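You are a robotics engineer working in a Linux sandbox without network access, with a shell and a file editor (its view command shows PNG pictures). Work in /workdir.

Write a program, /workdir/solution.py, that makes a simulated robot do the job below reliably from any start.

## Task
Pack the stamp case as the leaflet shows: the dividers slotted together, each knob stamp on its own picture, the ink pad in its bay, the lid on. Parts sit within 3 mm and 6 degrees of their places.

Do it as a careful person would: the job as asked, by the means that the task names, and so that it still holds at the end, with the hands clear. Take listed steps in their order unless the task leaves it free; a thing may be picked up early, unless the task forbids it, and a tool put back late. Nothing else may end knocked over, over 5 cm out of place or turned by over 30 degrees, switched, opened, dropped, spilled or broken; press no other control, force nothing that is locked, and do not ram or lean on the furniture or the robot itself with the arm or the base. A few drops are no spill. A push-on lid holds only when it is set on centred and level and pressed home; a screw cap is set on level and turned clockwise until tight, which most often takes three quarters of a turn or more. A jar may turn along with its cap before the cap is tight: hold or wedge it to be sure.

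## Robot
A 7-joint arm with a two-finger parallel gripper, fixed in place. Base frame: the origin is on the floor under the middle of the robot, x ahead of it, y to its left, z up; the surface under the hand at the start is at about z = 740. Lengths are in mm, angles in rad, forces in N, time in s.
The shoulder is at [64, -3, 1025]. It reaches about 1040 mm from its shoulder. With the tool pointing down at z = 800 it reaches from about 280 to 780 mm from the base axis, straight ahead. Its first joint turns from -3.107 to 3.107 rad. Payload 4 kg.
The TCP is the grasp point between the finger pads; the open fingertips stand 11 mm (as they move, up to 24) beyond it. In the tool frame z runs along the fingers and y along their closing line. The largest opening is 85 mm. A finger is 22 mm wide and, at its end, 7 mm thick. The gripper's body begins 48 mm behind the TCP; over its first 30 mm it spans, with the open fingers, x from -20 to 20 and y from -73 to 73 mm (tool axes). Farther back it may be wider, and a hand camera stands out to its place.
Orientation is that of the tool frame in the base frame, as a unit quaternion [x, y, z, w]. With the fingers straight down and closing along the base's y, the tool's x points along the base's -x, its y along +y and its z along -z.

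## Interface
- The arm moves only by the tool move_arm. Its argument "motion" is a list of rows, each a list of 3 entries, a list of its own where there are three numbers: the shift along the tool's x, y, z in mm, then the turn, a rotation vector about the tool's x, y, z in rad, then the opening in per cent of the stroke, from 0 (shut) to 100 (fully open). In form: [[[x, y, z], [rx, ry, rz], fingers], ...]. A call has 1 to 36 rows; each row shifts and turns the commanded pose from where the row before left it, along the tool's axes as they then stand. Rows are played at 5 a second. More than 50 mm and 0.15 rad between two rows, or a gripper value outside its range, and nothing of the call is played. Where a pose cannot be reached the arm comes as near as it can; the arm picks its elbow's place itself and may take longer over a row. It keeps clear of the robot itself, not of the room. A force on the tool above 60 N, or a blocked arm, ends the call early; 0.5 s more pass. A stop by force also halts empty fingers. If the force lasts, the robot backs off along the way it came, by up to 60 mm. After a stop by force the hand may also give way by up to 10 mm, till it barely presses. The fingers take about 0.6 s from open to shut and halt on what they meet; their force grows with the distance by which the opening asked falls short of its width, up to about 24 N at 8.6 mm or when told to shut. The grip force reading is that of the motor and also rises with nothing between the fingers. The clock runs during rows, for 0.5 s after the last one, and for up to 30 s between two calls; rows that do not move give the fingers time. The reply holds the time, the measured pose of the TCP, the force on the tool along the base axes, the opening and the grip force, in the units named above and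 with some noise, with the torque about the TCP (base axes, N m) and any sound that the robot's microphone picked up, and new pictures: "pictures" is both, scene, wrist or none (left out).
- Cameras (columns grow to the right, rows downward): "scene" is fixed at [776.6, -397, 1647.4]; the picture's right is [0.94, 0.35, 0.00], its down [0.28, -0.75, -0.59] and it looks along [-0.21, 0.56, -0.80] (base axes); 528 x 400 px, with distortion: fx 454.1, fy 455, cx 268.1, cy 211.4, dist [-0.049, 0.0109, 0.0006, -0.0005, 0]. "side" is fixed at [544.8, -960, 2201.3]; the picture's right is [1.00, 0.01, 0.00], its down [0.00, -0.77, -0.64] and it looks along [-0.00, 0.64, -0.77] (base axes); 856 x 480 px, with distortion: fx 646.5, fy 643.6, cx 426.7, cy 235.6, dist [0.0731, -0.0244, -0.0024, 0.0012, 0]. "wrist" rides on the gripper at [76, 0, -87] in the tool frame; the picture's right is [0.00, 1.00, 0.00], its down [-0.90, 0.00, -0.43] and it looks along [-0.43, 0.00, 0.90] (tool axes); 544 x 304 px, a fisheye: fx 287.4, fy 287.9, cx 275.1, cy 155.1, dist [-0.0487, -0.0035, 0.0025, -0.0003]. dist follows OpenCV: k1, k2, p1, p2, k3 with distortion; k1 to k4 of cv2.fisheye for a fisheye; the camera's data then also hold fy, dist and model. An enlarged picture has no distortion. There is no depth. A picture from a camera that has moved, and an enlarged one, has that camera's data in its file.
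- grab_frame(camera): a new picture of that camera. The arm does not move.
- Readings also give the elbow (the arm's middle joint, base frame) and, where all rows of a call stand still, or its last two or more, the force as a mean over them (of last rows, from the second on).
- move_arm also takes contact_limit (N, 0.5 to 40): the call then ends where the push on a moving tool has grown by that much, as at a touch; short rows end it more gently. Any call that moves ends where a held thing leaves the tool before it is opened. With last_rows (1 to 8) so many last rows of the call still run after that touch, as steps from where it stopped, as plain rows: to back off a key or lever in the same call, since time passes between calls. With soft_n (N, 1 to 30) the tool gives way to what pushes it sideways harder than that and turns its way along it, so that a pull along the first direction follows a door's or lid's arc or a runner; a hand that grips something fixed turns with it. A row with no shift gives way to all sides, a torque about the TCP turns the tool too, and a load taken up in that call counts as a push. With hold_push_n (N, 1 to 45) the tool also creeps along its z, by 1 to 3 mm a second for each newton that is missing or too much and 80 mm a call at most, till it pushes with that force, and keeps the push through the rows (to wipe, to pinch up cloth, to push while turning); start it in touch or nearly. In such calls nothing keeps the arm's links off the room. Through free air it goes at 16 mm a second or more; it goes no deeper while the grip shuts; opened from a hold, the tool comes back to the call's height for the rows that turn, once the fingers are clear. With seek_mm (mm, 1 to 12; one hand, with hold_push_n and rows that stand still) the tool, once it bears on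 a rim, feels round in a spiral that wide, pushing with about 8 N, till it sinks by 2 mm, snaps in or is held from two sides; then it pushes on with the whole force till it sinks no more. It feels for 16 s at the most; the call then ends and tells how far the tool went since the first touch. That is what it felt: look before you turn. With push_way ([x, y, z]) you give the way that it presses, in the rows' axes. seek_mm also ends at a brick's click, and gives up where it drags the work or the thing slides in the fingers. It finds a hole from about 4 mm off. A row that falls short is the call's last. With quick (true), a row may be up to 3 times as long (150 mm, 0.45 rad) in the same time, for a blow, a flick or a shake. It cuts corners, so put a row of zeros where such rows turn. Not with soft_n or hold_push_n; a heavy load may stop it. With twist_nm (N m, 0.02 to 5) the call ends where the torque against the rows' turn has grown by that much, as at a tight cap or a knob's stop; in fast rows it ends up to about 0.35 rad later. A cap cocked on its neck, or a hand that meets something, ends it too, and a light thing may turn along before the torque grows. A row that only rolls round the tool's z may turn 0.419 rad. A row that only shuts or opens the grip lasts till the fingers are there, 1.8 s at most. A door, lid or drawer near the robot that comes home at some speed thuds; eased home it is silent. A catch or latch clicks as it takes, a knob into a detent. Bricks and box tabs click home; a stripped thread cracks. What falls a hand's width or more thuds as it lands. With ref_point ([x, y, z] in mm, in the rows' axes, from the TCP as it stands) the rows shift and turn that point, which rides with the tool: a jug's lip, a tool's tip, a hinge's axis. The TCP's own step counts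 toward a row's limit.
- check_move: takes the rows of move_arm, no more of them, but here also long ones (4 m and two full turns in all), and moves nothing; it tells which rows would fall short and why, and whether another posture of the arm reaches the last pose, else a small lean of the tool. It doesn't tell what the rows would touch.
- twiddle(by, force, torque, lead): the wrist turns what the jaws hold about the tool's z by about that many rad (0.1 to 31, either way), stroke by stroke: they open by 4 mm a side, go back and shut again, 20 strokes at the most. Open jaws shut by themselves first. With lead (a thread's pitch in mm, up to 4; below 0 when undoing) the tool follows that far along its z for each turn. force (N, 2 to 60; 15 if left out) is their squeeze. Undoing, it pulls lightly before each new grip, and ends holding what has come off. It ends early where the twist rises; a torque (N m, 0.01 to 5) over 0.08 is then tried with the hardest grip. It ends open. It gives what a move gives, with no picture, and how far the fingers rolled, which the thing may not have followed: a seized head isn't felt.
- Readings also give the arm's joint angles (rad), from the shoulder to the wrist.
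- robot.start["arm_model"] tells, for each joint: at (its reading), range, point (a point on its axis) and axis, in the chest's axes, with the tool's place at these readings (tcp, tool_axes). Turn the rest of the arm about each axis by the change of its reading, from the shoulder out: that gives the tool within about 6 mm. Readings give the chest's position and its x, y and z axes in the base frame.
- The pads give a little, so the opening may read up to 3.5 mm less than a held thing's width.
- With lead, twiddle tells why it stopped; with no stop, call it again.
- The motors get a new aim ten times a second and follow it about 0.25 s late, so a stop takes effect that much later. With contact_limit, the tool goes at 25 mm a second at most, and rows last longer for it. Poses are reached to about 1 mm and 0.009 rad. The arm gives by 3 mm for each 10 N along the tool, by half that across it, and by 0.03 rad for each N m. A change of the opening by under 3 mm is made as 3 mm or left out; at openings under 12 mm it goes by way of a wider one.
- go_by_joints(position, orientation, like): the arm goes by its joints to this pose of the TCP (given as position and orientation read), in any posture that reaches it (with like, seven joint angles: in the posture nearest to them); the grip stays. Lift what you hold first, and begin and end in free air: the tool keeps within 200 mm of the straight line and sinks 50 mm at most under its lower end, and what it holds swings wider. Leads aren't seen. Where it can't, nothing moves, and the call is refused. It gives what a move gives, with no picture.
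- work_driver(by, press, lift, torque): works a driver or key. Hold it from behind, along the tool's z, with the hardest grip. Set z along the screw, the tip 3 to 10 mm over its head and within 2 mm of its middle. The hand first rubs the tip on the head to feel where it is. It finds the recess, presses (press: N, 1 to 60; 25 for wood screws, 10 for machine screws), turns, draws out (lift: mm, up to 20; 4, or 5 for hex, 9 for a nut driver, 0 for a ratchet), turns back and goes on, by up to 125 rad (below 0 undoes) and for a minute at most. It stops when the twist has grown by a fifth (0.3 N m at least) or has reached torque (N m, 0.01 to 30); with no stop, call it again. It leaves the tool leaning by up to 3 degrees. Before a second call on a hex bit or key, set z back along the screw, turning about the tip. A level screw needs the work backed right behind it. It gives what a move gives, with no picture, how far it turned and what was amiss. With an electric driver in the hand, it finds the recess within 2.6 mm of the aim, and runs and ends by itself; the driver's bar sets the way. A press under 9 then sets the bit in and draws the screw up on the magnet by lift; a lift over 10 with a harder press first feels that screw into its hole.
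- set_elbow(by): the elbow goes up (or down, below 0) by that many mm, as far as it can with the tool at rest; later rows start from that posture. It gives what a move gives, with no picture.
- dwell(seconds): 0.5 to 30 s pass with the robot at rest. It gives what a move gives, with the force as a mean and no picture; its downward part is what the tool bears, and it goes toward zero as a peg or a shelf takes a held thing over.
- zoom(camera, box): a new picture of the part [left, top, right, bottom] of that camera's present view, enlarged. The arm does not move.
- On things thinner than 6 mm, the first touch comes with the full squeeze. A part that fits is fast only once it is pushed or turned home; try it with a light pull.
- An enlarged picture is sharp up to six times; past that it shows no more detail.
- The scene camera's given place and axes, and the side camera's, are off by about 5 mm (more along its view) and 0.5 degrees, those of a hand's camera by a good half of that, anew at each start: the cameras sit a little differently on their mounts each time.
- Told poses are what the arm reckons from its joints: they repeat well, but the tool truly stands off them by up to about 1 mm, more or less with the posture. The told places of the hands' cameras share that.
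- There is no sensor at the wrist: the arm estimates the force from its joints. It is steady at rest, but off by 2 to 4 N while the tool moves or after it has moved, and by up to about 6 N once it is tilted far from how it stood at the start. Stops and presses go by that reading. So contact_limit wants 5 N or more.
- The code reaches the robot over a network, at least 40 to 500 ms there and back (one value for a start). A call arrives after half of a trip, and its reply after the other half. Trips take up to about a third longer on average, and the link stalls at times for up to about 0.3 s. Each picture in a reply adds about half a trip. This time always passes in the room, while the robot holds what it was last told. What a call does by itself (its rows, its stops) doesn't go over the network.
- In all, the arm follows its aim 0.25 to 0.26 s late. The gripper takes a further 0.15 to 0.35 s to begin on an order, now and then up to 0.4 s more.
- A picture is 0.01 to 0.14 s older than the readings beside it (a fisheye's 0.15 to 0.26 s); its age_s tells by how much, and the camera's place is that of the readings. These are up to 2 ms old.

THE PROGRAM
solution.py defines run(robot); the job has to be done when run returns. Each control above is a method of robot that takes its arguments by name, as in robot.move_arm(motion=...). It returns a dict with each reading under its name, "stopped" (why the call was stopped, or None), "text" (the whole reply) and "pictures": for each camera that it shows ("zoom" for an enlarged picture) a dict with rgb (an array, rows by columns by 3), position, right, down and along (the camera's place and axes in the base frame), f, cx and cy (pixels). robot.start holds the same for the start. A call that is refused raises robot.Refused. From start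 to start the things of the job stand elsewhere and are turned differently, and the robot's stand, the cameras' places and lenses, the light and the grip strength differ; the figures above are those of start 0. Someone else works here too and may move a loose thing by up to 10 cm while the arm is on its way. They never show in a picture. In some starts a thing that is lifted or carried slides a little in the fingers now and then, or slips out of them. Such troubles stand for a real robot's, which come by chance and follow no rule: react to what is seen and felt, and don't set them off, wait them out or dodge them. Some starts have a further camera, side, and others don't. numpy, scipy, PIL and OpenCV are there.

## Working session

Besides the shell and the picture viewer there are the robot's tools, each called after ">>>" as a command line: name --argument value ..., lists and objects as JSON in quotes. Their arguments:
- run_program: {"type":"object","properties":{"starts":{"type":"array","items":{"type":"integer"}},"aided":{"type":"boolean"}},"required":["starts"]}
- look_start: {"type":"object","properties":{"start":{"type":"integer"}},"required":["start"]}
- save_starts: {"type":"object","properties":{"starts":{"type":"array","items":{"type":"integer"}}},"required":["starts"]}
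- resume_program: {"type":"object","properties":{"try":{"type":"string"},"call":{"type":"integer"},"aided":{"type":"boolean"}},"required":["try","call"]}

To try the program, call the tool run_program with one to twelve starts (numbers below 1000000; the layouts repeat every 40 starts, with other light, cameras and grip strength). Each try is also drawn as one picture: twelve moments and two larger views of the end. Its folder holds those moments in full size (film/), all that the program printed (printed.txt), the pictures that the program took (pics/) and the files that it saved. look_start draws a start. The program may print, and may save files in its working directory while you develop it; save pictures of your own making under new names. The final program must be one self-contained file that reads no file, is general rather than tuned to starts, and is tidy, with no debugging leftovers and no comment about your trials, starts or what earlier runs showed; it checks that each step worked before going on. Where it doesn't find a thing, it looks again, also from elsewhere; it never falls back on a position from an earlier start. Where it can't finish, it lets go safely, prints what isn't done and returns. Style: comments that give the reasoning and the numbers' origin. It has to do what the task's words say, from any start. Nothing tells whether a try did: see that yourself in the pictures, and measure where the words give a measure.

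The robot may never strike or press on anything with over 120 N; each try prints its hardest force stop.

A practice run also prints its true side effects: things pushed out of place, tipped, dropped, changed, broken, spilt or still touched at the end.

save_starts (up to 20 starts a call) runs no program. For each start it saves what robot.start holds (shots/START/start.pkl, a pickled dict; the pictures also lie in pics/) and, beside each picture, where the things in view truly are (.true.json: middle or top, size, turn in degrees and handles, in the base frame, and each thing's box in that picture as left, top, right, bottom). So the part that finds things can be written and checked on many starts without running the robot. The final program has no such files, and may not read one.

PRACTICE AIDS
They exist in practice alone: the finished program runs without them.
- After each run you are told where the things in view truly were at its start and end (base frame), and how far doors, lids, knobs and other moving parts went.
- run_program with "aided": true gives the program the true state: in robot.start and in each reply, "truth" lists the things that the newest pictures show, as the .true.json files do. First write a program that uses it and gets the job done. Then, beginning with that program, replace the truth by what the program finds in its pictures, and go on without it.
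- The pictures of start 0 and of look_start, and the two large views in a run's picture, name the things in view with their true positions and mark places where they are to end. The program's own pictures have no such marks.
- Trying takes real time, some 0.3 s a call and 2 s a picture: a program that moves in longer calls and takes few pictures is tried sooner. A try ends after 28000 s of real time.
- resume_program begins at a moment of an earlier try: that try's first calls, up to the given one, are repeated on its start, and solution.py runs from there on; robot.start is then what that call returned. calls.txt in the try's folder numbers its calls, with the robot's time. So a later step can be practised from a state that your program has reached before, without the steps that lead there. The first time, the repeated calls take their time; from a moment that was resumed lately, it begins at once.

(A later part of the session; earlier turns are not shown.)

>>> run_program --starts '[301,302,306,310,311,313,315,317,319,327,332,339]'

```text
start 301: the program ran to its end; ended at 1105 s after 626 calls; force stops 0; side effects: none; picture: runs/042_start301/film.png
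truly, at the start (base frame, mm): stamp case middle [605.0, 272.0, 762.0], turned -45.0 degrees; long divider middle [727.0, -16.0, 764.0], turned -45.0 degrees; long divider middle [750.0, 8.0, 764.0], turned -45.0 degrees; short divider middle [657.0, -86.0, 764.0], turned -45.0 degrees; short divider middle [680.0, -62.0, 764.0], turned -45.0 degrees; short divider middle [704.0, -39.0, 764.0], turned -45.0 degrees; sun knob stamp middle [194.0, 392.0, 772.0], turned 48.0 degrees; cloud knob stamp middle [475.0, 553.0, 772.0], turned 102.0 degrees; raindrop knob stamp middle [233.0, 441.0, 772.0], turned 156.0 degrees; lightning knob stamp middle [534.0, 459.0, 772.0], turned 32.0 degrees; clover knob stamp middle [407.0, 433.0, 772.0], turned -166.0 degrees; apple knob stamp middle [401.0, 333.0, 772.0], turned -131.0 degrees; spruce knob stamp middle [404.0, 600.0, 772.0], turned 167.0 degrees; blossom knob stamp middle [380.0, 511.0, 772.0], turned -51.0 degrees; note knob stamp middle [342.0, 265.0, 772.0], turned -1.0 degrees; diamond knob stamp middle [303.0, 367.0, 772.0], turned -106.0 degrees
truly, at the end (base frame, mm): stamp case middle [605.0, 274.0, 762.0], turned -45.0 degrees; long divider middle [569.0, 277.0, 765.0], turned -45.0 degrees; long divider middle [602.0, 310.0, 765.0], turned -45.0 degrees; short divider middle [618.0, 261.0, 765.0], turned -135.0 degrees; short divider middle [586.0, 294.0, 765.0], turned -135.0 degrees; short divider middle [553.0, 326.0, 765.0], turned -135.0 degrees; sun knob stamp middle [570.0, 375.0, 777.0], turned -44.0 degrees; cloud knob stamp middle [602.0, 342.0, 777.0], turned -45.0 degrees; raindrop knob stamp middle [635.0, 310.0, 777.0], turned -45.0 degrees; lightning knob stamp middle [666.0, 277.0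, 777.0], turned -43.0 degrees; clover knob stamp middle [537.0, 341.0, 777.0], turned -45.0 degrees; apple knob stamp middle [570.0, 309.0, 777.0], turned -43.0 degrees; spruce knob stamp middle [602.0, 277.0, 777.0], turned -45.0 degrees; blossom knob stamp middle [635.0, 245.0, 777.0], turned 172.0 degrees; note knob stamp middle [504.0, 310.0, 777.0], turned -45.0 degrees; diamond knob stamp middle [537.0, 277.0, 777.0], turned -45.0 degrees
Trouble with the sun stamp: it is no longer where it was.
The case is packed.

start 302: the program ran to its end; ended at 1079 s after 626 calls; force stops 0; side effects: none; picture: runs/042_start302/film.png
truly, at the start (base frame, mm): stamp case middle [574.0, 304.0, 762.0], turned -45.0 degrees; long divider middle [697.0, 17.0, 764.0], turned -45.0 degrees; long divider middle [720.0, 40.0, 764.0], turned -45.0 degrees; short divider middle [627.0, -53.0, 764.0], turned -45.0 degrees; short divider middle [650.0, -30.0, 764.0], turned -45.0 degrees; short divider middle [673.0, -7.0, 764.0], turned -45.0 degrees; sun knob stamp middle [282.0, 620.0, 773.0], turned 37.0 degrees; cloud knob stamp middle [323.0, 333.0, 772.0], turned 28.0 degrees; raindrop knob stamp middle [241.0, 404.0, 772.0], turned -22.0 degrees; lightning knob stamp middle [492.0, 509.0, 772.0], turned 124.0 degrees; clover knob stamp middle [436.0, 576.0, 772.0], turned 9.0 degrees; apple knob stamp middle [388.0, 366.0, 772.0], turned 88.0 degrees; spruce knob stamp middle [400.0, 275.0, 772.0], turned -21.0 degrees; blossom knob stamp middle [410.0, 504.0, 772.0], turned 42.0 degrees; note knob stamp middle [352.0, 665.0, 772.0], turned 101.0 degrees; diamond knob stamp middle [297.0, 490.0, 772.0], turned -39.0 degrees
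truly, at the end (base frame, mm): stamp case middle [575.0, 306.0, 762.0], turned -45.0 degrees; long divider middle [540.0, 309.0, 765.0], turned -45.0 degrees; long divider middle [573.0, 341.0, 765.0], turned -45.0 degrees; short divider middle [589.0, 292.0, 765.0], turned -135.0 degrees; short divider middle [557.0, 325.0, 765.0], turned -135.0 degrees; short divider middle [524.0, 358.0, 765.0], turned -135.0 degrees; sun knob stamp middle [541.0, 406.0, 777.0], turned -45.0 degrees; cloud knob stamp middle [573.0, 374.0, 777.0], turned -47.0 degrees; raindrop knob stamp middle [606.0, 342.0, 777.0], turned -45.0 degrees; lightning knob stamp middle [639.0, 309.0, 777.0], turned -46.0 degrees; clover knob stamp middle [507.0, 373.0, 777.0], turned -46.0 degrees; apple knob stamp middle [540.0, 341.0, 777.0], turned -44.0 degrees; spruce knob stamp middle [573.0, 309.0, 777.0], turned -45.0 degrees; blossom knob stamp middle [605.0, 276.0, 777.0], turned 170.0 degrees; note knob stamp middle [475.0, 342.0, 777.0], turned -44.0 degrees; diamond knob stamp middle [508.0, 309.0, 777.0], turned -45.0 degrees
Trouble with the blossom stamp: it is no longer where it was.
The case is packed.

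start 306: the program ran to its end; ended at 1016 s after 624 calls; force stops 0; side effects: none; picture: runs/042_start306/film.png
truly, at the start (base frame, mm): stamp case middle [558.0, 330.0, 762.0], turned -45.0 degrees; long divider middle [679.0, 42.0, 764.0], turned -45.0 degrees; long divider middle [702.0, 65.0, 764.0], turned -45.0 degrees; short divider middle [609.0, -28.0, 764.0], turned -45.0 degrees; short divider middle [632.0, -5.0, 764.0], turned -45.0 degrees; short divider middle [656.0, 19.0, 764.0], turned -45.0 degrees; sun knob stamp middle [174.0, 571.0, 770.0], turned 139.0 degrees; cloud knob stamp middle [307.0, 362.0, 772.0], turned -46.0 degrees; raindrop knob stamp middle [223.0, 478.0, 772.0], turned -31.0 degrees; lightning knob stamp middle [331.0, 466.0, 772.0], turned -62.0 degrees; clover knob stamp middle [418.0, 554.0, 772.0], turned -25.0 degrees; apple knob stamp middle [382.0, 415.0, 772.0], turned -35.0 degrees; spruce knob stamp middle [265.0, 414.0, 772.0], turned -38.0 degrees; blossom knob stamp middle [352.0, 599.0, 772.0], turned 14.0 degrees; note knob stamp middle [285.0, 646.0, 772.0], turned -90.0 degrees; diamond knob stamp middle [292.0, 540.0, 772.0], turned -24.0 degrees
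truly, at the end (base frame, mm): stamp case middle [558.0, 332.0, 762.0], turned -46.0 degrees; long divider middle [522.0, 335.0, 765.0], turned -45.0 degrees; long divider middle [555.0, 368.0, 765.0], turned -45.0 degrees; short divider middle [572.0, 319.0, 765.0], turned -136.0 degrees; short divider middle [538.0, 351.0, 765.0], turned -135.0 degrees; short divider middle [506.0, 385.0, 765.0], turned -135.0 degrees; sun knob stamp middle [524.0, 433.0, 777.0], turned 179.0 degrees; cloud knob stamp middle [555.0, 400.0, 777.0], turned -46.0 degrees; raindrop knob stamp middle [589.0, 368.0, 777.0], turned -45.0 degrees; lightning knob stamp middle [621.0, 335.0, 777.0], turned -47.0 degrees; clover knob stamp middle [491.0, 402.0, 777.0], turned -45.0 degrees; apple knob stamp middle [523.0, 368.0, 777.0], turned -44.0 degrees; spruce knob stamp middle [556.0, 335.0, 777.0], turned -46.0 degrees; blossom knob stamp middle [587.0, 303.0, 777.0], turned 99.0 degrees; note knob stamp middle [458.0, 369.0, 777.0], turned -45.0 degrees; diamond knob stamp middle [490.0, 336.0, 777.0], turned -45.0 degrees
Trouble with the crown stamp: it is no longer where it was.
The case is packed.

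start 310: the program ran to its end; ended at 1136 s after 643 calls; force stops 0; side effects: none; picture: runs/042_start310/film.png
truly, at the start (base frame, mm): stamp case middle [493.0, 380.0, 762.0], turned -45.0 degrees; long divider middle [615.0, 92.0, 764.0], turned -45.0 degrees; long divider middle [638.0, 115.0, 764.0], turned -45.0 degrees; short divider middle [545.0, 22.0, 764.0], turned -45.0 degrees; short divider middle [568.0, 46.0, 764.0], turned -45.0 degrees; short divider middle [591.0, 69.0, 764.0], turned -45.0 degrees; sun knob stamp middle [165.0, 618.0, 772.0], turned -51.0 degrees; cloud knob stamp middle [278.0, 367.0, 772.0], turned -18.0 degrees; raindrop knob stamp middle [338.0, 673.0, 772.0], turned -177.0 degrees; lightning knob stamp middle [139.0, 499.0, 772.0], turned -76.0 degrees; clover knob stamp middle [323.0, 582.0, 772.0], turned -113.0 degrees; apple knob stamp middle [380.0, 508.0, 772.0], turned -145.0 degrees; spruce knob stamp middle [225.0, 416.0, 772.0], turned -48.0 degrees; blossom knob stamp middle [256.0, 629.0, 772.0], turned 51.0 degrees; note knob stamp middle [280.0, 717.0, 772.0], turned -10.0 degrees; diamond knob stamp middle [293.0, 450.0, 772.0], turned 111.0 degrees
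truly, at the end (base frame, mm): stamp case middle [494.0, 383.0, 762.0], turned -45.0 degrees; long divider middle [459.0, 386.0, 765.0], turned -45.0 degrees; long divider middle [492.0, 418.0, 765.0], turned -45.0 degrees; short divider middle [508.0, 370.0, 765.0], turned -135.0 degrees; short divider middle [475.0, 402.0, 765.0], turned -135.0 degrees; short divider middle [443.0, 435.0, 765.0], turned -135.0 degrees; sun knob stamp middle [460.0, 484.0, 777.0], turned 134.0 degrees; cloud knob stamp middle [491.0, 451.0, 777.0], turned -46.0 degrees; raindrop knob stamp middle [524.0, 419.0, 777.0], turned -46.0 degrees; lightning knob stamp middle [557.0, 385.0, 777.0], turned -45.0 degrees; clover knob stamp middle [427.0, 452.0, 777.0], turned -46.0 degrees; apple knob stamp middle [460.0, 417.0, 777.0], turned -46.0 degrees; spruce knob stamp middle [492.0, 386.0, 777.0], turned -45.0 degrees; blossom knob stamp middle [524.0, 352.0, 777.0], turned 98.0 degrees; note knob stamp middle [395.0, 420.0, 777.0], turned -45.0 degrees; diamond knob stamp middle [427.0, 386.0, 777.0], turned -45.0 degrees
Trouble with the short divider: it slipped out of the fingers.
The case is packed.

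start 311: the program ran to its end; ended at 1227 s after 599 calls; force stops 0; side effects: none; picture: runs/042_start311/film.png
truly, at the start (base frame, mm): stamp case middle [569.0, 308.0, 762.0], turned -45.0 degrees; long divider middle [692.0, 20.0, 764.0], turned -45.0 degrees; long divider middle [715.0, 43.0, 764.0], turned -45.0 degrees; short divider middle [622.0, -50.0, 764.0], turned -45.0 degrees; short divider middle [645.0, -27.0, 764.0], turned -45.0 degrees; short divider middle [668.0, -4.0, 764.0], turned -45.0 degrees; sun knob stamp middle [364.0, 665.0, 772.0], turned 151.0 degrees; cloud knob stamp middle [340.0, 339.0, 772.0], turned -67.0 degrees; raindrop knob stamp middle [238.0, 441.0, 772.0], turned -61.0 degrees; lightning knob stamp middle [404.0, 597.0, 772.0], turned 167.0 degrees; clover knob stamp middle [407.0, 293.0, 772.0], turned 93.0 degrees; apple knob stamp middle [393.0, 392.0, 772.0], turned -35.0 degrees; spruce knob stamp middle [289.0, 390.0, 772.0], turned -64.0 degrees; blossom knob stamp middle [344.0, 547.0, 772.0], turned -51.0 degrees; note knob stamp middle [241.0, 540.0, 772.0], turned -90.0 degrees; diamond knob stamp middle [450.0, 531.0, 772.0], turned -25.0 degrees
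truly, at the end (base frame, mm): stamp case middle [570.0, 310.0, 762.0], turned -45.0 degrees; long divider middle [535.0, 313.0, 765.0], turned -45.0 degrees; long divider middle [568.0, 345.0, 765.0], turned -45.0 degrees; short divider middle [584.0, 297.0, 765.0], turned -135.0 degrees; short divider middle [551.0, 329.0, 765.0], turned -135.0 degrees; short divider middle [519.0, 362.0, 765.0], turned -135.0 degrees; sun knob stamp middle [534.0, 411.0, 777.0], turned -44.0 degrees; cloud knob stamp middle [567.0, 378.0, 777.0], turned -46.0 degrees; raindrop knob stamp middle [600.0, 345.0, 777.0], turned -46.0 degrees; lightning knob stamp middle [633.0, 312.0, 777.0], turned -45.0 degrees; clover knob stamp middle [502.0, 378.0, 777.0], turned -45.0 degrees; apple knob stamp middle [535.0, 346.0, 777.0], turned -45.0 degrees; spruce knob stamp middle [568.0, 313.0, 777.0], turned -45.0 degrees; blossom knob stamp middle [600.0, 280.0, 777.0], turned 99.0 degrees; note knob stamp middle [469.0, 345.0, 777.0], turned -45.0 degrees; diamond knob stamp middle [502.0, 313.0, 777.0], turned -45.0 degrees
The case is packed.

start 313: the program ran to its end; ended at 1310 s after 820 calls; force stops 0; side effects: none; picture: runs/042_start313/film.png
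truly, at the start (base frame, mm): stamp case middle [614.0, 268.0, 762.0], turned -44.0 degrees; long divider middle [739.0, -19.0, 764.0], turned -44.0 degrees; long divider middle [762.0, 5.0, 764.0], turned -44.0 degrees; short divider middle [669.0, -90.0, 764.0], turned -44.0 degrees; short divider middle [692.0, -66.0, 764.0], turned -44.0 degrees; short divider middle [715.0, -43.0, 764.0], turned -44.0 degrees; sun knob stamp middle [206.0, 347.0, 772.0], turned -104.0 degrees; cloud knob stamp middle [393.0, 280.0, 772.0], turned 149.0 degrees; raindrop knob stamp middle [256.0, 440.0, 772.0], turned 25.0 degrees; lightning knob stamp middle [355.0, 340.0, 772.0], turned 79.0 degrees; clover knob stamp middle [490.0, 433.0, 772.0], turned -103.0 degrees; apple knob stamp middle [438.0, 563.0, 772.0], turned -26.0 degrees; spruce knob stamp middle [534.0, 493.0, 772.0], turned 33.0 degrees; blossom knob stamp middle [381.0, 533.0, 772.0], turned 33.0 degrees; note knob stamp middle [324.0, 584.0, 772.0], turned 132.0 degrees; diamond knob stamp middle [323.0, 480.0, 772.0], turned 87.0 degrees
truly, at the end (base frame, mm): stamp case middle [613.0, 273.0, 762.0], turned -44.0 degrees; long divider middle [578.0, 276.0, 765.0], turned -44.0 degrees; long divider middle [610.0, 309.0, 765.0], turned -44.0 degrees; short divider middle [627.0, 260.0, 765.0], turned -134.0 degrees; short divider middle [594.0, 292.0, 765.0], turned -134.0 degrees; short divider middle [561.0, 325.0, 765.0], turned -134.0 degrees; sun knob stamp middle [577.0, 374.0, 777.0], turned 135.0 degrees; cloud knob stamp middle [609.0, 342.0, 777.0], turned -44.0 degrees; raindrop knob stamp middle [642.0, 309.0, 777.0], turned -45.0 degrees; lightning knob stamp middle [675.0, 276.0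, 777.0], turned -45.0 degrees; clover knob stamp middle [545.0, 341.0, 777.0], turned -45.0 degrees; apple knob stamp middle [577.0, 309.0, 777.0], turned -44.0 degrees; spruce knob stamp middle [610.0, 277.0, 777.0], turned -45.0 degrees; blossom knob stamp middle [643.0, 244.0, 777.0], turned 171.0 degrees; note knob stamp middle [512.0, 308.0, 777.0], turned -43.0 degrees; diamond knob stamp middle [545.0, 276.0, 777.0], turned 136.0 degrees
The case is packed.

start 315: the program ran to its end; ended at 1112 s after 660 calls; force stops 0; side effects: none; picture: runs/042_start315/film.png
truly, at the start (base frame, mm): stamp case middle [575.0, 306.0, 762.0], turned -44.0 degrees; long divider middle [703.0, 20.0, 764.0], turned -44.0 degrees; long divider middle [726.0, 44.0, 764.0], turned -44.0 degrees; short divider middle [634.0, -51.0, 764.0], turned -44.0 degrees; short divider middle [657.0, -27.0, 764.0], turned -44.0 degrees; short divider middle [680.0, -3.0, 764.0], turned -44.0 degrees; sun knob stamp middle [179.0, 472.0, 772.0], turned 24.0 degrees; cloud knob stamp middle [362.0, 432.0, 772.0], turned -120.0 degrees; raindrop knob stamp middle [373.0, 600.0, 772.0], turned 145.0 degrees; lightning knob stamp middle [286.0, 388.0, 772.0], turned 32.0 degrees; clover knob stamp middle [412.0, 380.0, 772.0], turned -43.0 degrees; apple knob stamp middle [506.0, 491.0, 772.0], turned 126.0 degrees; spruce knob stamp middle [225.0, 422.0, 772.0], turned 136.0 degrees; blossom knob stamp middle [419.0, 536.0, 772.0], turned -20.0 degrees; note knob stamp middle [315.0, 633.0, 772.0], turned 167.0 degrees; diamond knob stamp middle [294.0, 486.0, 772.0], turned -38.0 degrees
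truly, at the end (base frame, mm): stamp case middle [573.0, 310.0, 762.0], turned -44.0 degrees; long divider middle [538.0, 313.0, 765.0], turned -44.0 degrees; long divider middle [570.0, 346.0, 765.0], turned -44.0 degrees; short divider middle [586.0, 298.0, 765.0], turned -134.0 degrees; short divider middle [554.0, 329.0, 765.0], turned -134.0 degrees; short divider middle [521.0, 361.0, 765.0], turned -134.0 degrees; sun knob stamp middle [537.0, 410.0, 777.0], turned -44.0 degrees; cloud knob stamp middle [569.0, 377.0, 777.0], turned -44.0 degrees; raindrop knob stamp middle [602.0, 346.0, 777.0], turned -43.0 degrees; lightning knob stamp middle [635.0, 314.0, 777.0], turned -44.0 degrees; clover knob stamp middle [505.0, 377.0, 777.0], turned -45.0 degrees; apple knob stamp middle [538.0, 346.0, 777.0], turned -44.0 degrees; spruce knob stamp middle [571.0, 313.0, 777.0], turned -44.0 degrees; blossom knob stamp middle [603.0, 281.0, 777.0], turned 99.0 degrees; note knob stamp middle [473.0, 344.0, 777.0], turned -44.0 degrees; diamond knob stamp middle [506.0, 313.0, 777.0], turned -44.0 degrees
The case is packed.

start 317: the program ran to its end; ended at 1185 s after 663 calls; force stops 0; side effects: none; picture: runs/042_start317/film.png
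truly, at the start (base frame, mm): stamp case middle [630.0, 380.0, 762.0], turned -45.0 degrees; long divider middle [750.0, 91.0, 764.0], turned -45.0 degrees; long divider middle [774.0, 114.0, 764.0], turned -45.0 degrees; short divider middle [679.0, 21.0, 764.0], turned -45.0 degrees; short divider middle [703.0, 44.0, 764.0], turned -45.0 degrees; short divider middle [726.0, 68.0, 764.0], turned -45.0 degrees; sun knob stamp middle [210.0, 501.0, 772.0], turned 56.0 degrees; cloud knob stamp middle [446.0, 384.0, 772.0], turned -109.0 degrees; raindrop knob stamp middle [549.0, 592.0, 772.0], turned -43.0 degrees; lightning knob stamp middle [272.0, 546.0, 772.0], turned 67.0 degrees; clover knob stamp middle [410.0, 519.0, 772.0], turned 61.0 degrees; apple knob stamp middle [449.0, 666.0, 772.0], turned 14.0 degrees; spruce knob stamp middle [369.0, 414.0, 772.0], turned -83.0 degrees; blossom knob stamp middle [407.0, 620.0, 772.0], turned -51.0 degrees; note knob stamp middle [323.0, 672.0, 772.0], turned 141.0 degrees; diamond knob stamp middle [463.0, 572.0, 772.0], turned -20.0 degrees
truly, at the end (base frame, mm): stamp case middle [631.0, 382.0, 762.0], turned -46.0 degrees; long divider middle [596.0, 386.0, 765.0], turned -46.0 degrees; long divider middle [629.0, 418.0, 765.0], turned -46.0 degrees; short divider middle [644.0, 368.0, 765.0], turned -136.0 degrees; short divider middle [612.0, 402.0, 765.0], turned -136.0 degrees; short divider middle [580.0, 435.0, 765.0], turned -136.0 degrees; sun knob stamp middle [596.0, 484.0, 777.0], turned 134.0 degrees; cloud knob stamp middle [629.0, 451.0, 777.0], turned -47.0 degrees; raindrop knob stamp middle [662.0, 419.0, 777.0], turned -45.0 degrees; lightning knob stamp middle [693.0, 385.0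, 777.0], turned -46.0 degrees; clover knob stamp middle [564.0, 451.0, 777.0], turned -46.0 degrees; apple knob stamp middle [597.0, 418.0, 777.0], turned -47.0 degrees; spruce knob stamp middle [628.0, 386.0, 777.0], turned -46.0 degrees; blossom knob stamp middle [660.0, 352.0, 777.0], turned 98.0 degrees; note knob stamp middle [531.0, 419.0, 777.0], turned -45.0 degrees; diamond knob stamp middle [564.0, 386.0, 777.0], turned -46.0 degrees
Trouble with the raindrop stamp: the fingers didn't close on it.
The case is packed.

start 319: the program ran to its end; ended at 1086 s after 611 calls; force stops 0; side effects: none; picture: runs/042_start319/film.png
truly, at the start (base frame, mm): stamp case middle [567.0, 302.0, 762.0], turned -45.0 degrees; long divider middle [689.0, 15.0, 764.0], turned -45.0 degrees; long divider middle [713.0, 38.0, 764.0], turned -45.0 degrees; short divider middle [619.0, -55.0, 764.0], turned -45.0 degrees; short divider middle [643.0, -32.0, 764.0], turned -45.0 degrees; short divider middle [666.0, -9.0, 764.0], turned -45.0 degrees; sun knob stamp middle [196.0, 480.0, 772.0], turned -130.0 degrees; cloud knob stamp middle [417.0, 449.0, 772.0], turned -45.0 degrees; raindrop knob stamp middle [235.0, 435.0, 772.0], turned -61.0 degrees; lightning knob stamp middle [328.0, 448.0, 772.0], turned -72.0 degrees; clover knob stamp middle [440.0, 554.0, 772.0], turned -178.0 degrees; apple knob stamp middle [392.0, 372.0, 772.0], turned 138.0 degrees; spruce knob stamp middle [286.0, 384.0, 772.0], turned -64.0 degrees; blossom knob stamp middle [362.0, 523.0, 772.0], turned -123.0 degrees; note knob stamp middle [366.0, 649.0, 772.0], turned 167.0 degrees; diamond knob stamp middle [502.0, 501.0, 772.0], turned -79.0 degrees
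truly, at the end (base frame, mm): stamp case middle [566.0, 303.0, 762.0], turned -45.0 degrees; long divider middle [531.0, 306.0, 765.0], turned -45.0 degrees; long divider middle [564.0, 339.0, 765.0], turned -45.0 degrees; short divider middle [580.0, 290.0, 765.0], turned -135.0 degrees; short divider middle [547.0, 323.0, 765.0], turned -135.0 degrees; short divider middle [514.0, 355.0, 765.0], turned -135.0 degrees; sun knob stamp middle [531.0, 405.0, 777.0], turned -179.0 degrees; cloud knob stamp middle [564.0, 371.0, 777.0], turned -45.0 degrees; raindrop knob stamp middle [596.0, 340.0, 777.0], turned -45.0 degrees; lightning knob stamp middle [629.0, 307.0, 777.0], turned -45.0 degrees; clover knob stamp middle [498.0, 371.0, 777.0], turned -45.0 degrees; apple knob stamp middle [532.0, 338.0, 777.0], turned -45.0 degrees; spruce knob stamp middle [564.0, 306.0, 777.0], turned -44.0 degrees; blossom knob stamp middle [596.0, 273.0, 777.0], turned 26.0 degrees; note knob stamp middle [466.0, 339.0, 777.0], turned -45.0 degrees; diamond knob stamp middle [498.0, 306.0, 777.0], turned -45.0 degrees
The case is packed.

start 327: the program ran to its end; ended at 1277 s after 630 calls; force stops 0; side effects: none; picture: runs/042_start327/film.png
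truly, at the start (base frame, mm): stamp case middle [614.0, 325.0, 762.0], turned 127.0 degrees; long divider middle [656.0, 55.0, 764.0], turned -45.0 degrees; long divider middle [680.0, 78.0, 764.0], turned -45.0 degrees; short divider middle [586.0, -15.0, 764.0], turned -45.0 degrees; short divider middle [610.0, 8.0, 764.0], turned -45.0 degrees; short divider middle [633.0, 32.0, 764.0], turned -45.0 degrees; sun knob stamp middle [165.0, 603.0, 769.0], turned -131.0 degrees; cloud knob stamp middle [301.0, 342.0, 772.0], turned 46.0 degrees; raindrop knob stamp middle [255.0, 391.0, 772.0], turned 137.0 degrees; lightning knob stamp middle [356.0, 535.0, 772.0], turned 149.0 degrees; clover knob stamp middle [389.0, 619.0, 772.0], turned 50.0 degrees; apple knob stamp middle [479.0, 533.0, 772.0], turned 70.0 degrees; spruce knob stamp middle [400.0, 487.0, 772.0], turned -21.0 degrees; blossom knob stamp middle [279.0, 519.0, 772.0], turned -95.0 degrees; note knob stamp middle [322.0, 684.0, 772.0], turned -11.0 degrees; diamond knob stamp middle [382.0, 324.0, 772.0], turned -56.0 degrees
truly, at the end (base frame, mm): stamp case middle [615.0, 325.0, 762.0], turned 127.0 degrees; long divider middle [650.0, 317.0, 765.0], turned -53.0 degrees; long divider middle [613.0, 289.0, 765.0], turned -53.0 degrees; short divider middle [603.0, 340.0, 765.0], turned -143.0 degrees; short divider middle [632.0, 303.0, 765.0], turned -143.0 degrees; short divider middle [659.0, 267.0, 765.0], turned -143.0 degrees; sun knob stamp middle [637.0, 221.0, 777.0], turned 128.0 degrees; cloud knob stamp middle [609.0, 257.0, 777.0], turned 128.0 degrees; raindrop knob stamp middle [582.0, 293.0, 777.0], turned 127.0 degrees; lightning knob stamp middle [554.0, 331.0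, 777.0], turned 127.0 degrees; clover knob stamp middle [674.0, 248.0, 777.0], turned 127.0 degrees; apple knob stamp middle [646.0, 285.0, 777.0], turned 127.0 degrees; spruce knob stamp middle [618.0, 322.0, 777.0], turned 127.0 degrees; blossom knob stamp middle [590.0, 358.0, 777.0], turned -88.0 degrees; note knob stamp middle [710.0, 276.0, 777.0], turned 128.0 degrees; diamond knob stamp middle [683.0, 312.0, 777.0], turned 127.0 degrees
Trouble with the note stamp: it slipped out of the fingers.
The case is packed.

start 332: the program ran to its end; ended at 1119 s after 660 calls; force stops 0; side effects: none; picture: runs/042_start332/film.png
truly, at the start (base frame, mm): stamp case middle [616.0, 371.0, 762.0], turned 123.0 degrees; long divider middle [692.0, 91.0, 764.0], turned -45.0 degrees; long divider middle [715.0, 114.0, 764.0], turned -45.0 degrees; short divider middle [622.0, 21.0, 764.0], turned -45.0 degrees; short divider middle [645.0, 44.0, 764.0], turned -45.0 degrees; short divider middle [668.0, 67.0, 764.0], turned -45.0 degrees; sun knob stamp middle [331.0, 706.0, 772.0], turned 32.0 degrees; cloud knob stamp middle [449.0, 301.0, 772.0], turned -70.0 degrees; raindrop knob stamp middle [399.0, 453.0, 772.0], turned -47.0 degrees; lightning knob stamp middle [251.0, 476.0, 772.0], turned -153.0 degrees; clover knob stamp middle [470.0, 588.0, 772.0], turned -39.0 degrees; apple knob stamp middle [397.0, 548.0, 772.0], turned -47.0 degrees; spruce knob stamp middle [315.0, 438.0, 772.0], turned -92.0 degrees; blossom knob stamp middle [366.0, 641.0, 772.0], turned -120.0 degrees; note knob stamp middle [158.0, 474.0, 772.0], turned 8.0 degrees; diamond knob stamp middle [255.0, 577.0, 772.0], turned -106.0 degrees
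truly, at the end (base frame, mm): stamp case middle [618.0, 373.0, 762.0], turned 124.0 degrees; long divider middle [651.0, 363.0, 765.0], turned -56.0 degrees; long divider middle [613.0, 337.0, 765.0], turned -56.0 degrees; short divider middle [607.0, 389.0, 765.0], turned -146.0 degrees; short divider middle [632.0, 350.0, 765.0], turned -146.0 degrees; short divider middle [658.0, 312.0, 765.0], turned -146.0 degrees; sun knob stamp middle [632.0, 267.0, 777.0], turned 124.0 degrees; cloud knob stamp middle [607.0, 305.0, 777.0], turned 124.0 degrees; raindrop knob stamp middle [582.0, 344.0, 777.0], turned 124.0 degrees; lightning knob stamp middle [555.0, 382.0, 777.0], turned 124.0 degrees; clover knob stamp middle [671.0, 293.0, 777.0], turned 123.0 degrees; apple knob stamp middle [646.0, 331.0, 777.0], turned 122.0 degrees; spruce knob stamp middle [621.0, 369.0, 777.0], turned 124.0 degrees; blossom knob stamp middle [593.0, 407.0, 777.0], turned -164.0 degrees; note knob stamp middle [710.0, 317.0, 777.0], turned 125.0 degrees; diamond knob stamp middle [684.0, 356.0, 777.0], turned 124.0 degrees
Trouble with the diamond stamp: it slipped out of the fingers.
The case is packed.

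start 339: the program ran to its end; ended at 1148 s after 669 calls; force stops 0; side effects: none; picture: runs/042_start339/film.png
truly, at the start (base frame, mm): stamp case middle [622.0, 271.0, 762.0], turned 44.0 degrees; long divider middle [727.0, -16.0, 764.0], turned -45.0 degrees; long divider middle [750.0, 8.0, 764.0], turned -45.0 degrees; short divider middle [657.0, -86.0, 764.0], turned -45.0 degrees; short divider middle [680.0, -62.0, 764.0], turned -45.0 degrees; short divider middle [704.0, -39.0, 764.0], turned -45.0 degrees; sun knob stamp middle [213.0, 363.0, 772.0], turned 81.0 degrees; cloud knob stamp middle [421.0, 262.0, 772.0], turned -65.0 degrees; raindrop knob stamp middle [274.0, 405.0, 772.0], turned -61.0 degrees; lightning knob stamp middle [381.0, 487.0, 772.0], turned 66.0 degrees; clover knob stamp middle [462.0, 451.0, 772.0], turned 75.0 degrees; apple knob stamp middle [470.0, 322.0, 772.0], turned -60.0 degrees; spruce knob stamp middle [325.0, 354.0, 772.0], turned -64.0 degrees; blossom knob stamp middle [532.0, 494.0, 772.0], turned 170.0 degrees; note knob stamp middle [306.0, 279.0, 772.0], turned -12.0 degrees; diamond knob stamp middle [446.0, 540.0, 772.0], turned -175.0 degrees
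truly, at the end (base frame, mm): stamp case middle [621.0, 272.0, 762.0], turned 44.0 degrees; long divider middle [617.0, 237.0, 765.0], turned -136.0 degrees; long divider middle [585.0, 270.0, 765.0], turned -136.0 degrees; short divider middle [635.0, 286.0, 765.0], turned -46.0 degrees; short divider middle [601.0, 254.0, 765.0], turned -46.0 degrees; short divider middle [568.0, 221.0, 765.0], turned -46.0 degrees; sun knob stamp middle [520.0, 239.0, 777.0], turned 41.0 degrees; cloud knob stamp middle [552.0, 272.0, 777.0], turned 44.0 degrees; raindrop knob stamp middle [587.0, 303.0, 777.0], turned 44.0 degrees; lightning knob stamp middle [620.0, 334.0, 777.0], turned 43.0 degrees; clover knob stamp middle [551.0, 206.0, 777.0], turned 43.0 degrees; apple knob stamp middle [585.0, 238.0, 777.0], turned 43.0 degrees; spruce knob stamp middle [618.0, 269.0, 777.0], turned 44.0 degrees; blossom knob stamp middle [653.0, 301.0, 777.0], turned -173.0 degrees; note knob stamp middle [584.0, 172.0, 777.0], turned 44.0 degrees; diamond knob stamp middle [617.0, 204.0, 777.0], turned -137.0 degrees
Trouble with the short divider: it slipped out of the fingers.
Trouble with the cloud stamp: it slipped out of the fingers.
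The case is packed.
```

```bash
cd /workdir && python dev/lastviews.py 042 && cat dev/lastviews.py && ls runs/042_start313 && head -5 runs/042_start313/calls.txt | cut -c1-250
```

```text
"""Montage of the last wide picture of the open, packed case for each start of a run."""
import sys, glob, json, cv2, numpy as np
run = sys.argv[1]
tiles = []
ends = []
for d in sorted(glob.glob(f'runs/{run}_start*')):
    files = sorted(glob.glob(d + '/pics/*_zoom.png'), key=lambda f: int(f.split('/')[-1].split('_')[0]))
    best = None
    for f in files[::-1][:40]:
        im = cv2.imread(f).astype(np.float32) + 6
        b, g, r = [im[..., k] for k in range(3)]
        blue = (b > 1.5 * np.maximum(r, g)).mean(); green = (g > 1.25 * np.maximum(r, b)).mean()
        yellow = ((g > 2.0 * b) & (r > 2.0 * b) & (g > 0.75 * r)).mean()
        if blue > 0.003 and green > 0.003 and yellow > 0.001:
            best = f
            break
    im = cv2.imread(best) if best else np.zeros((544, 544, 3), np.uint8)
    im = cv2.resize(im, (480, 480), interpolation=cv2.INTER_AREA)
    cv2.putText(im, d.split('start')[1] + ' ' + (best or '').split('/')[-1], (5, 20), 0, 0.6, (0, 255, 255), 2)
    tiles.append(im)
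    film = cv2.imread(d + '/film.png')
    e = film[600:1000, 56:584].copy()
    cv2.putText(e, d.split('start')[1], (5, 20), 0, 0.7, (0, 255, 255), 2)
    ends.append(e)
def grid(t, c):
    while len(t) % c: t.append(np.zeros_like(t[0]))
    return np.vstack([np.hstack(t[i:i + c]) for i in range(0, len(t), c)])
cv2.imwrite(f'v/last_{run}.jpg', grid(tiles, 4))
cv2.imwrite(f'v/ends_{run}.jpg', grid(ends, 4))
calls.txt
film
film.png
pics
printed.txt
solution.py
1 7.9 s go_by_joints
2 11.8 s move_arm
3 11.9 s zoom
4 14.4 s move_arm
5 14.5 s zoom
```

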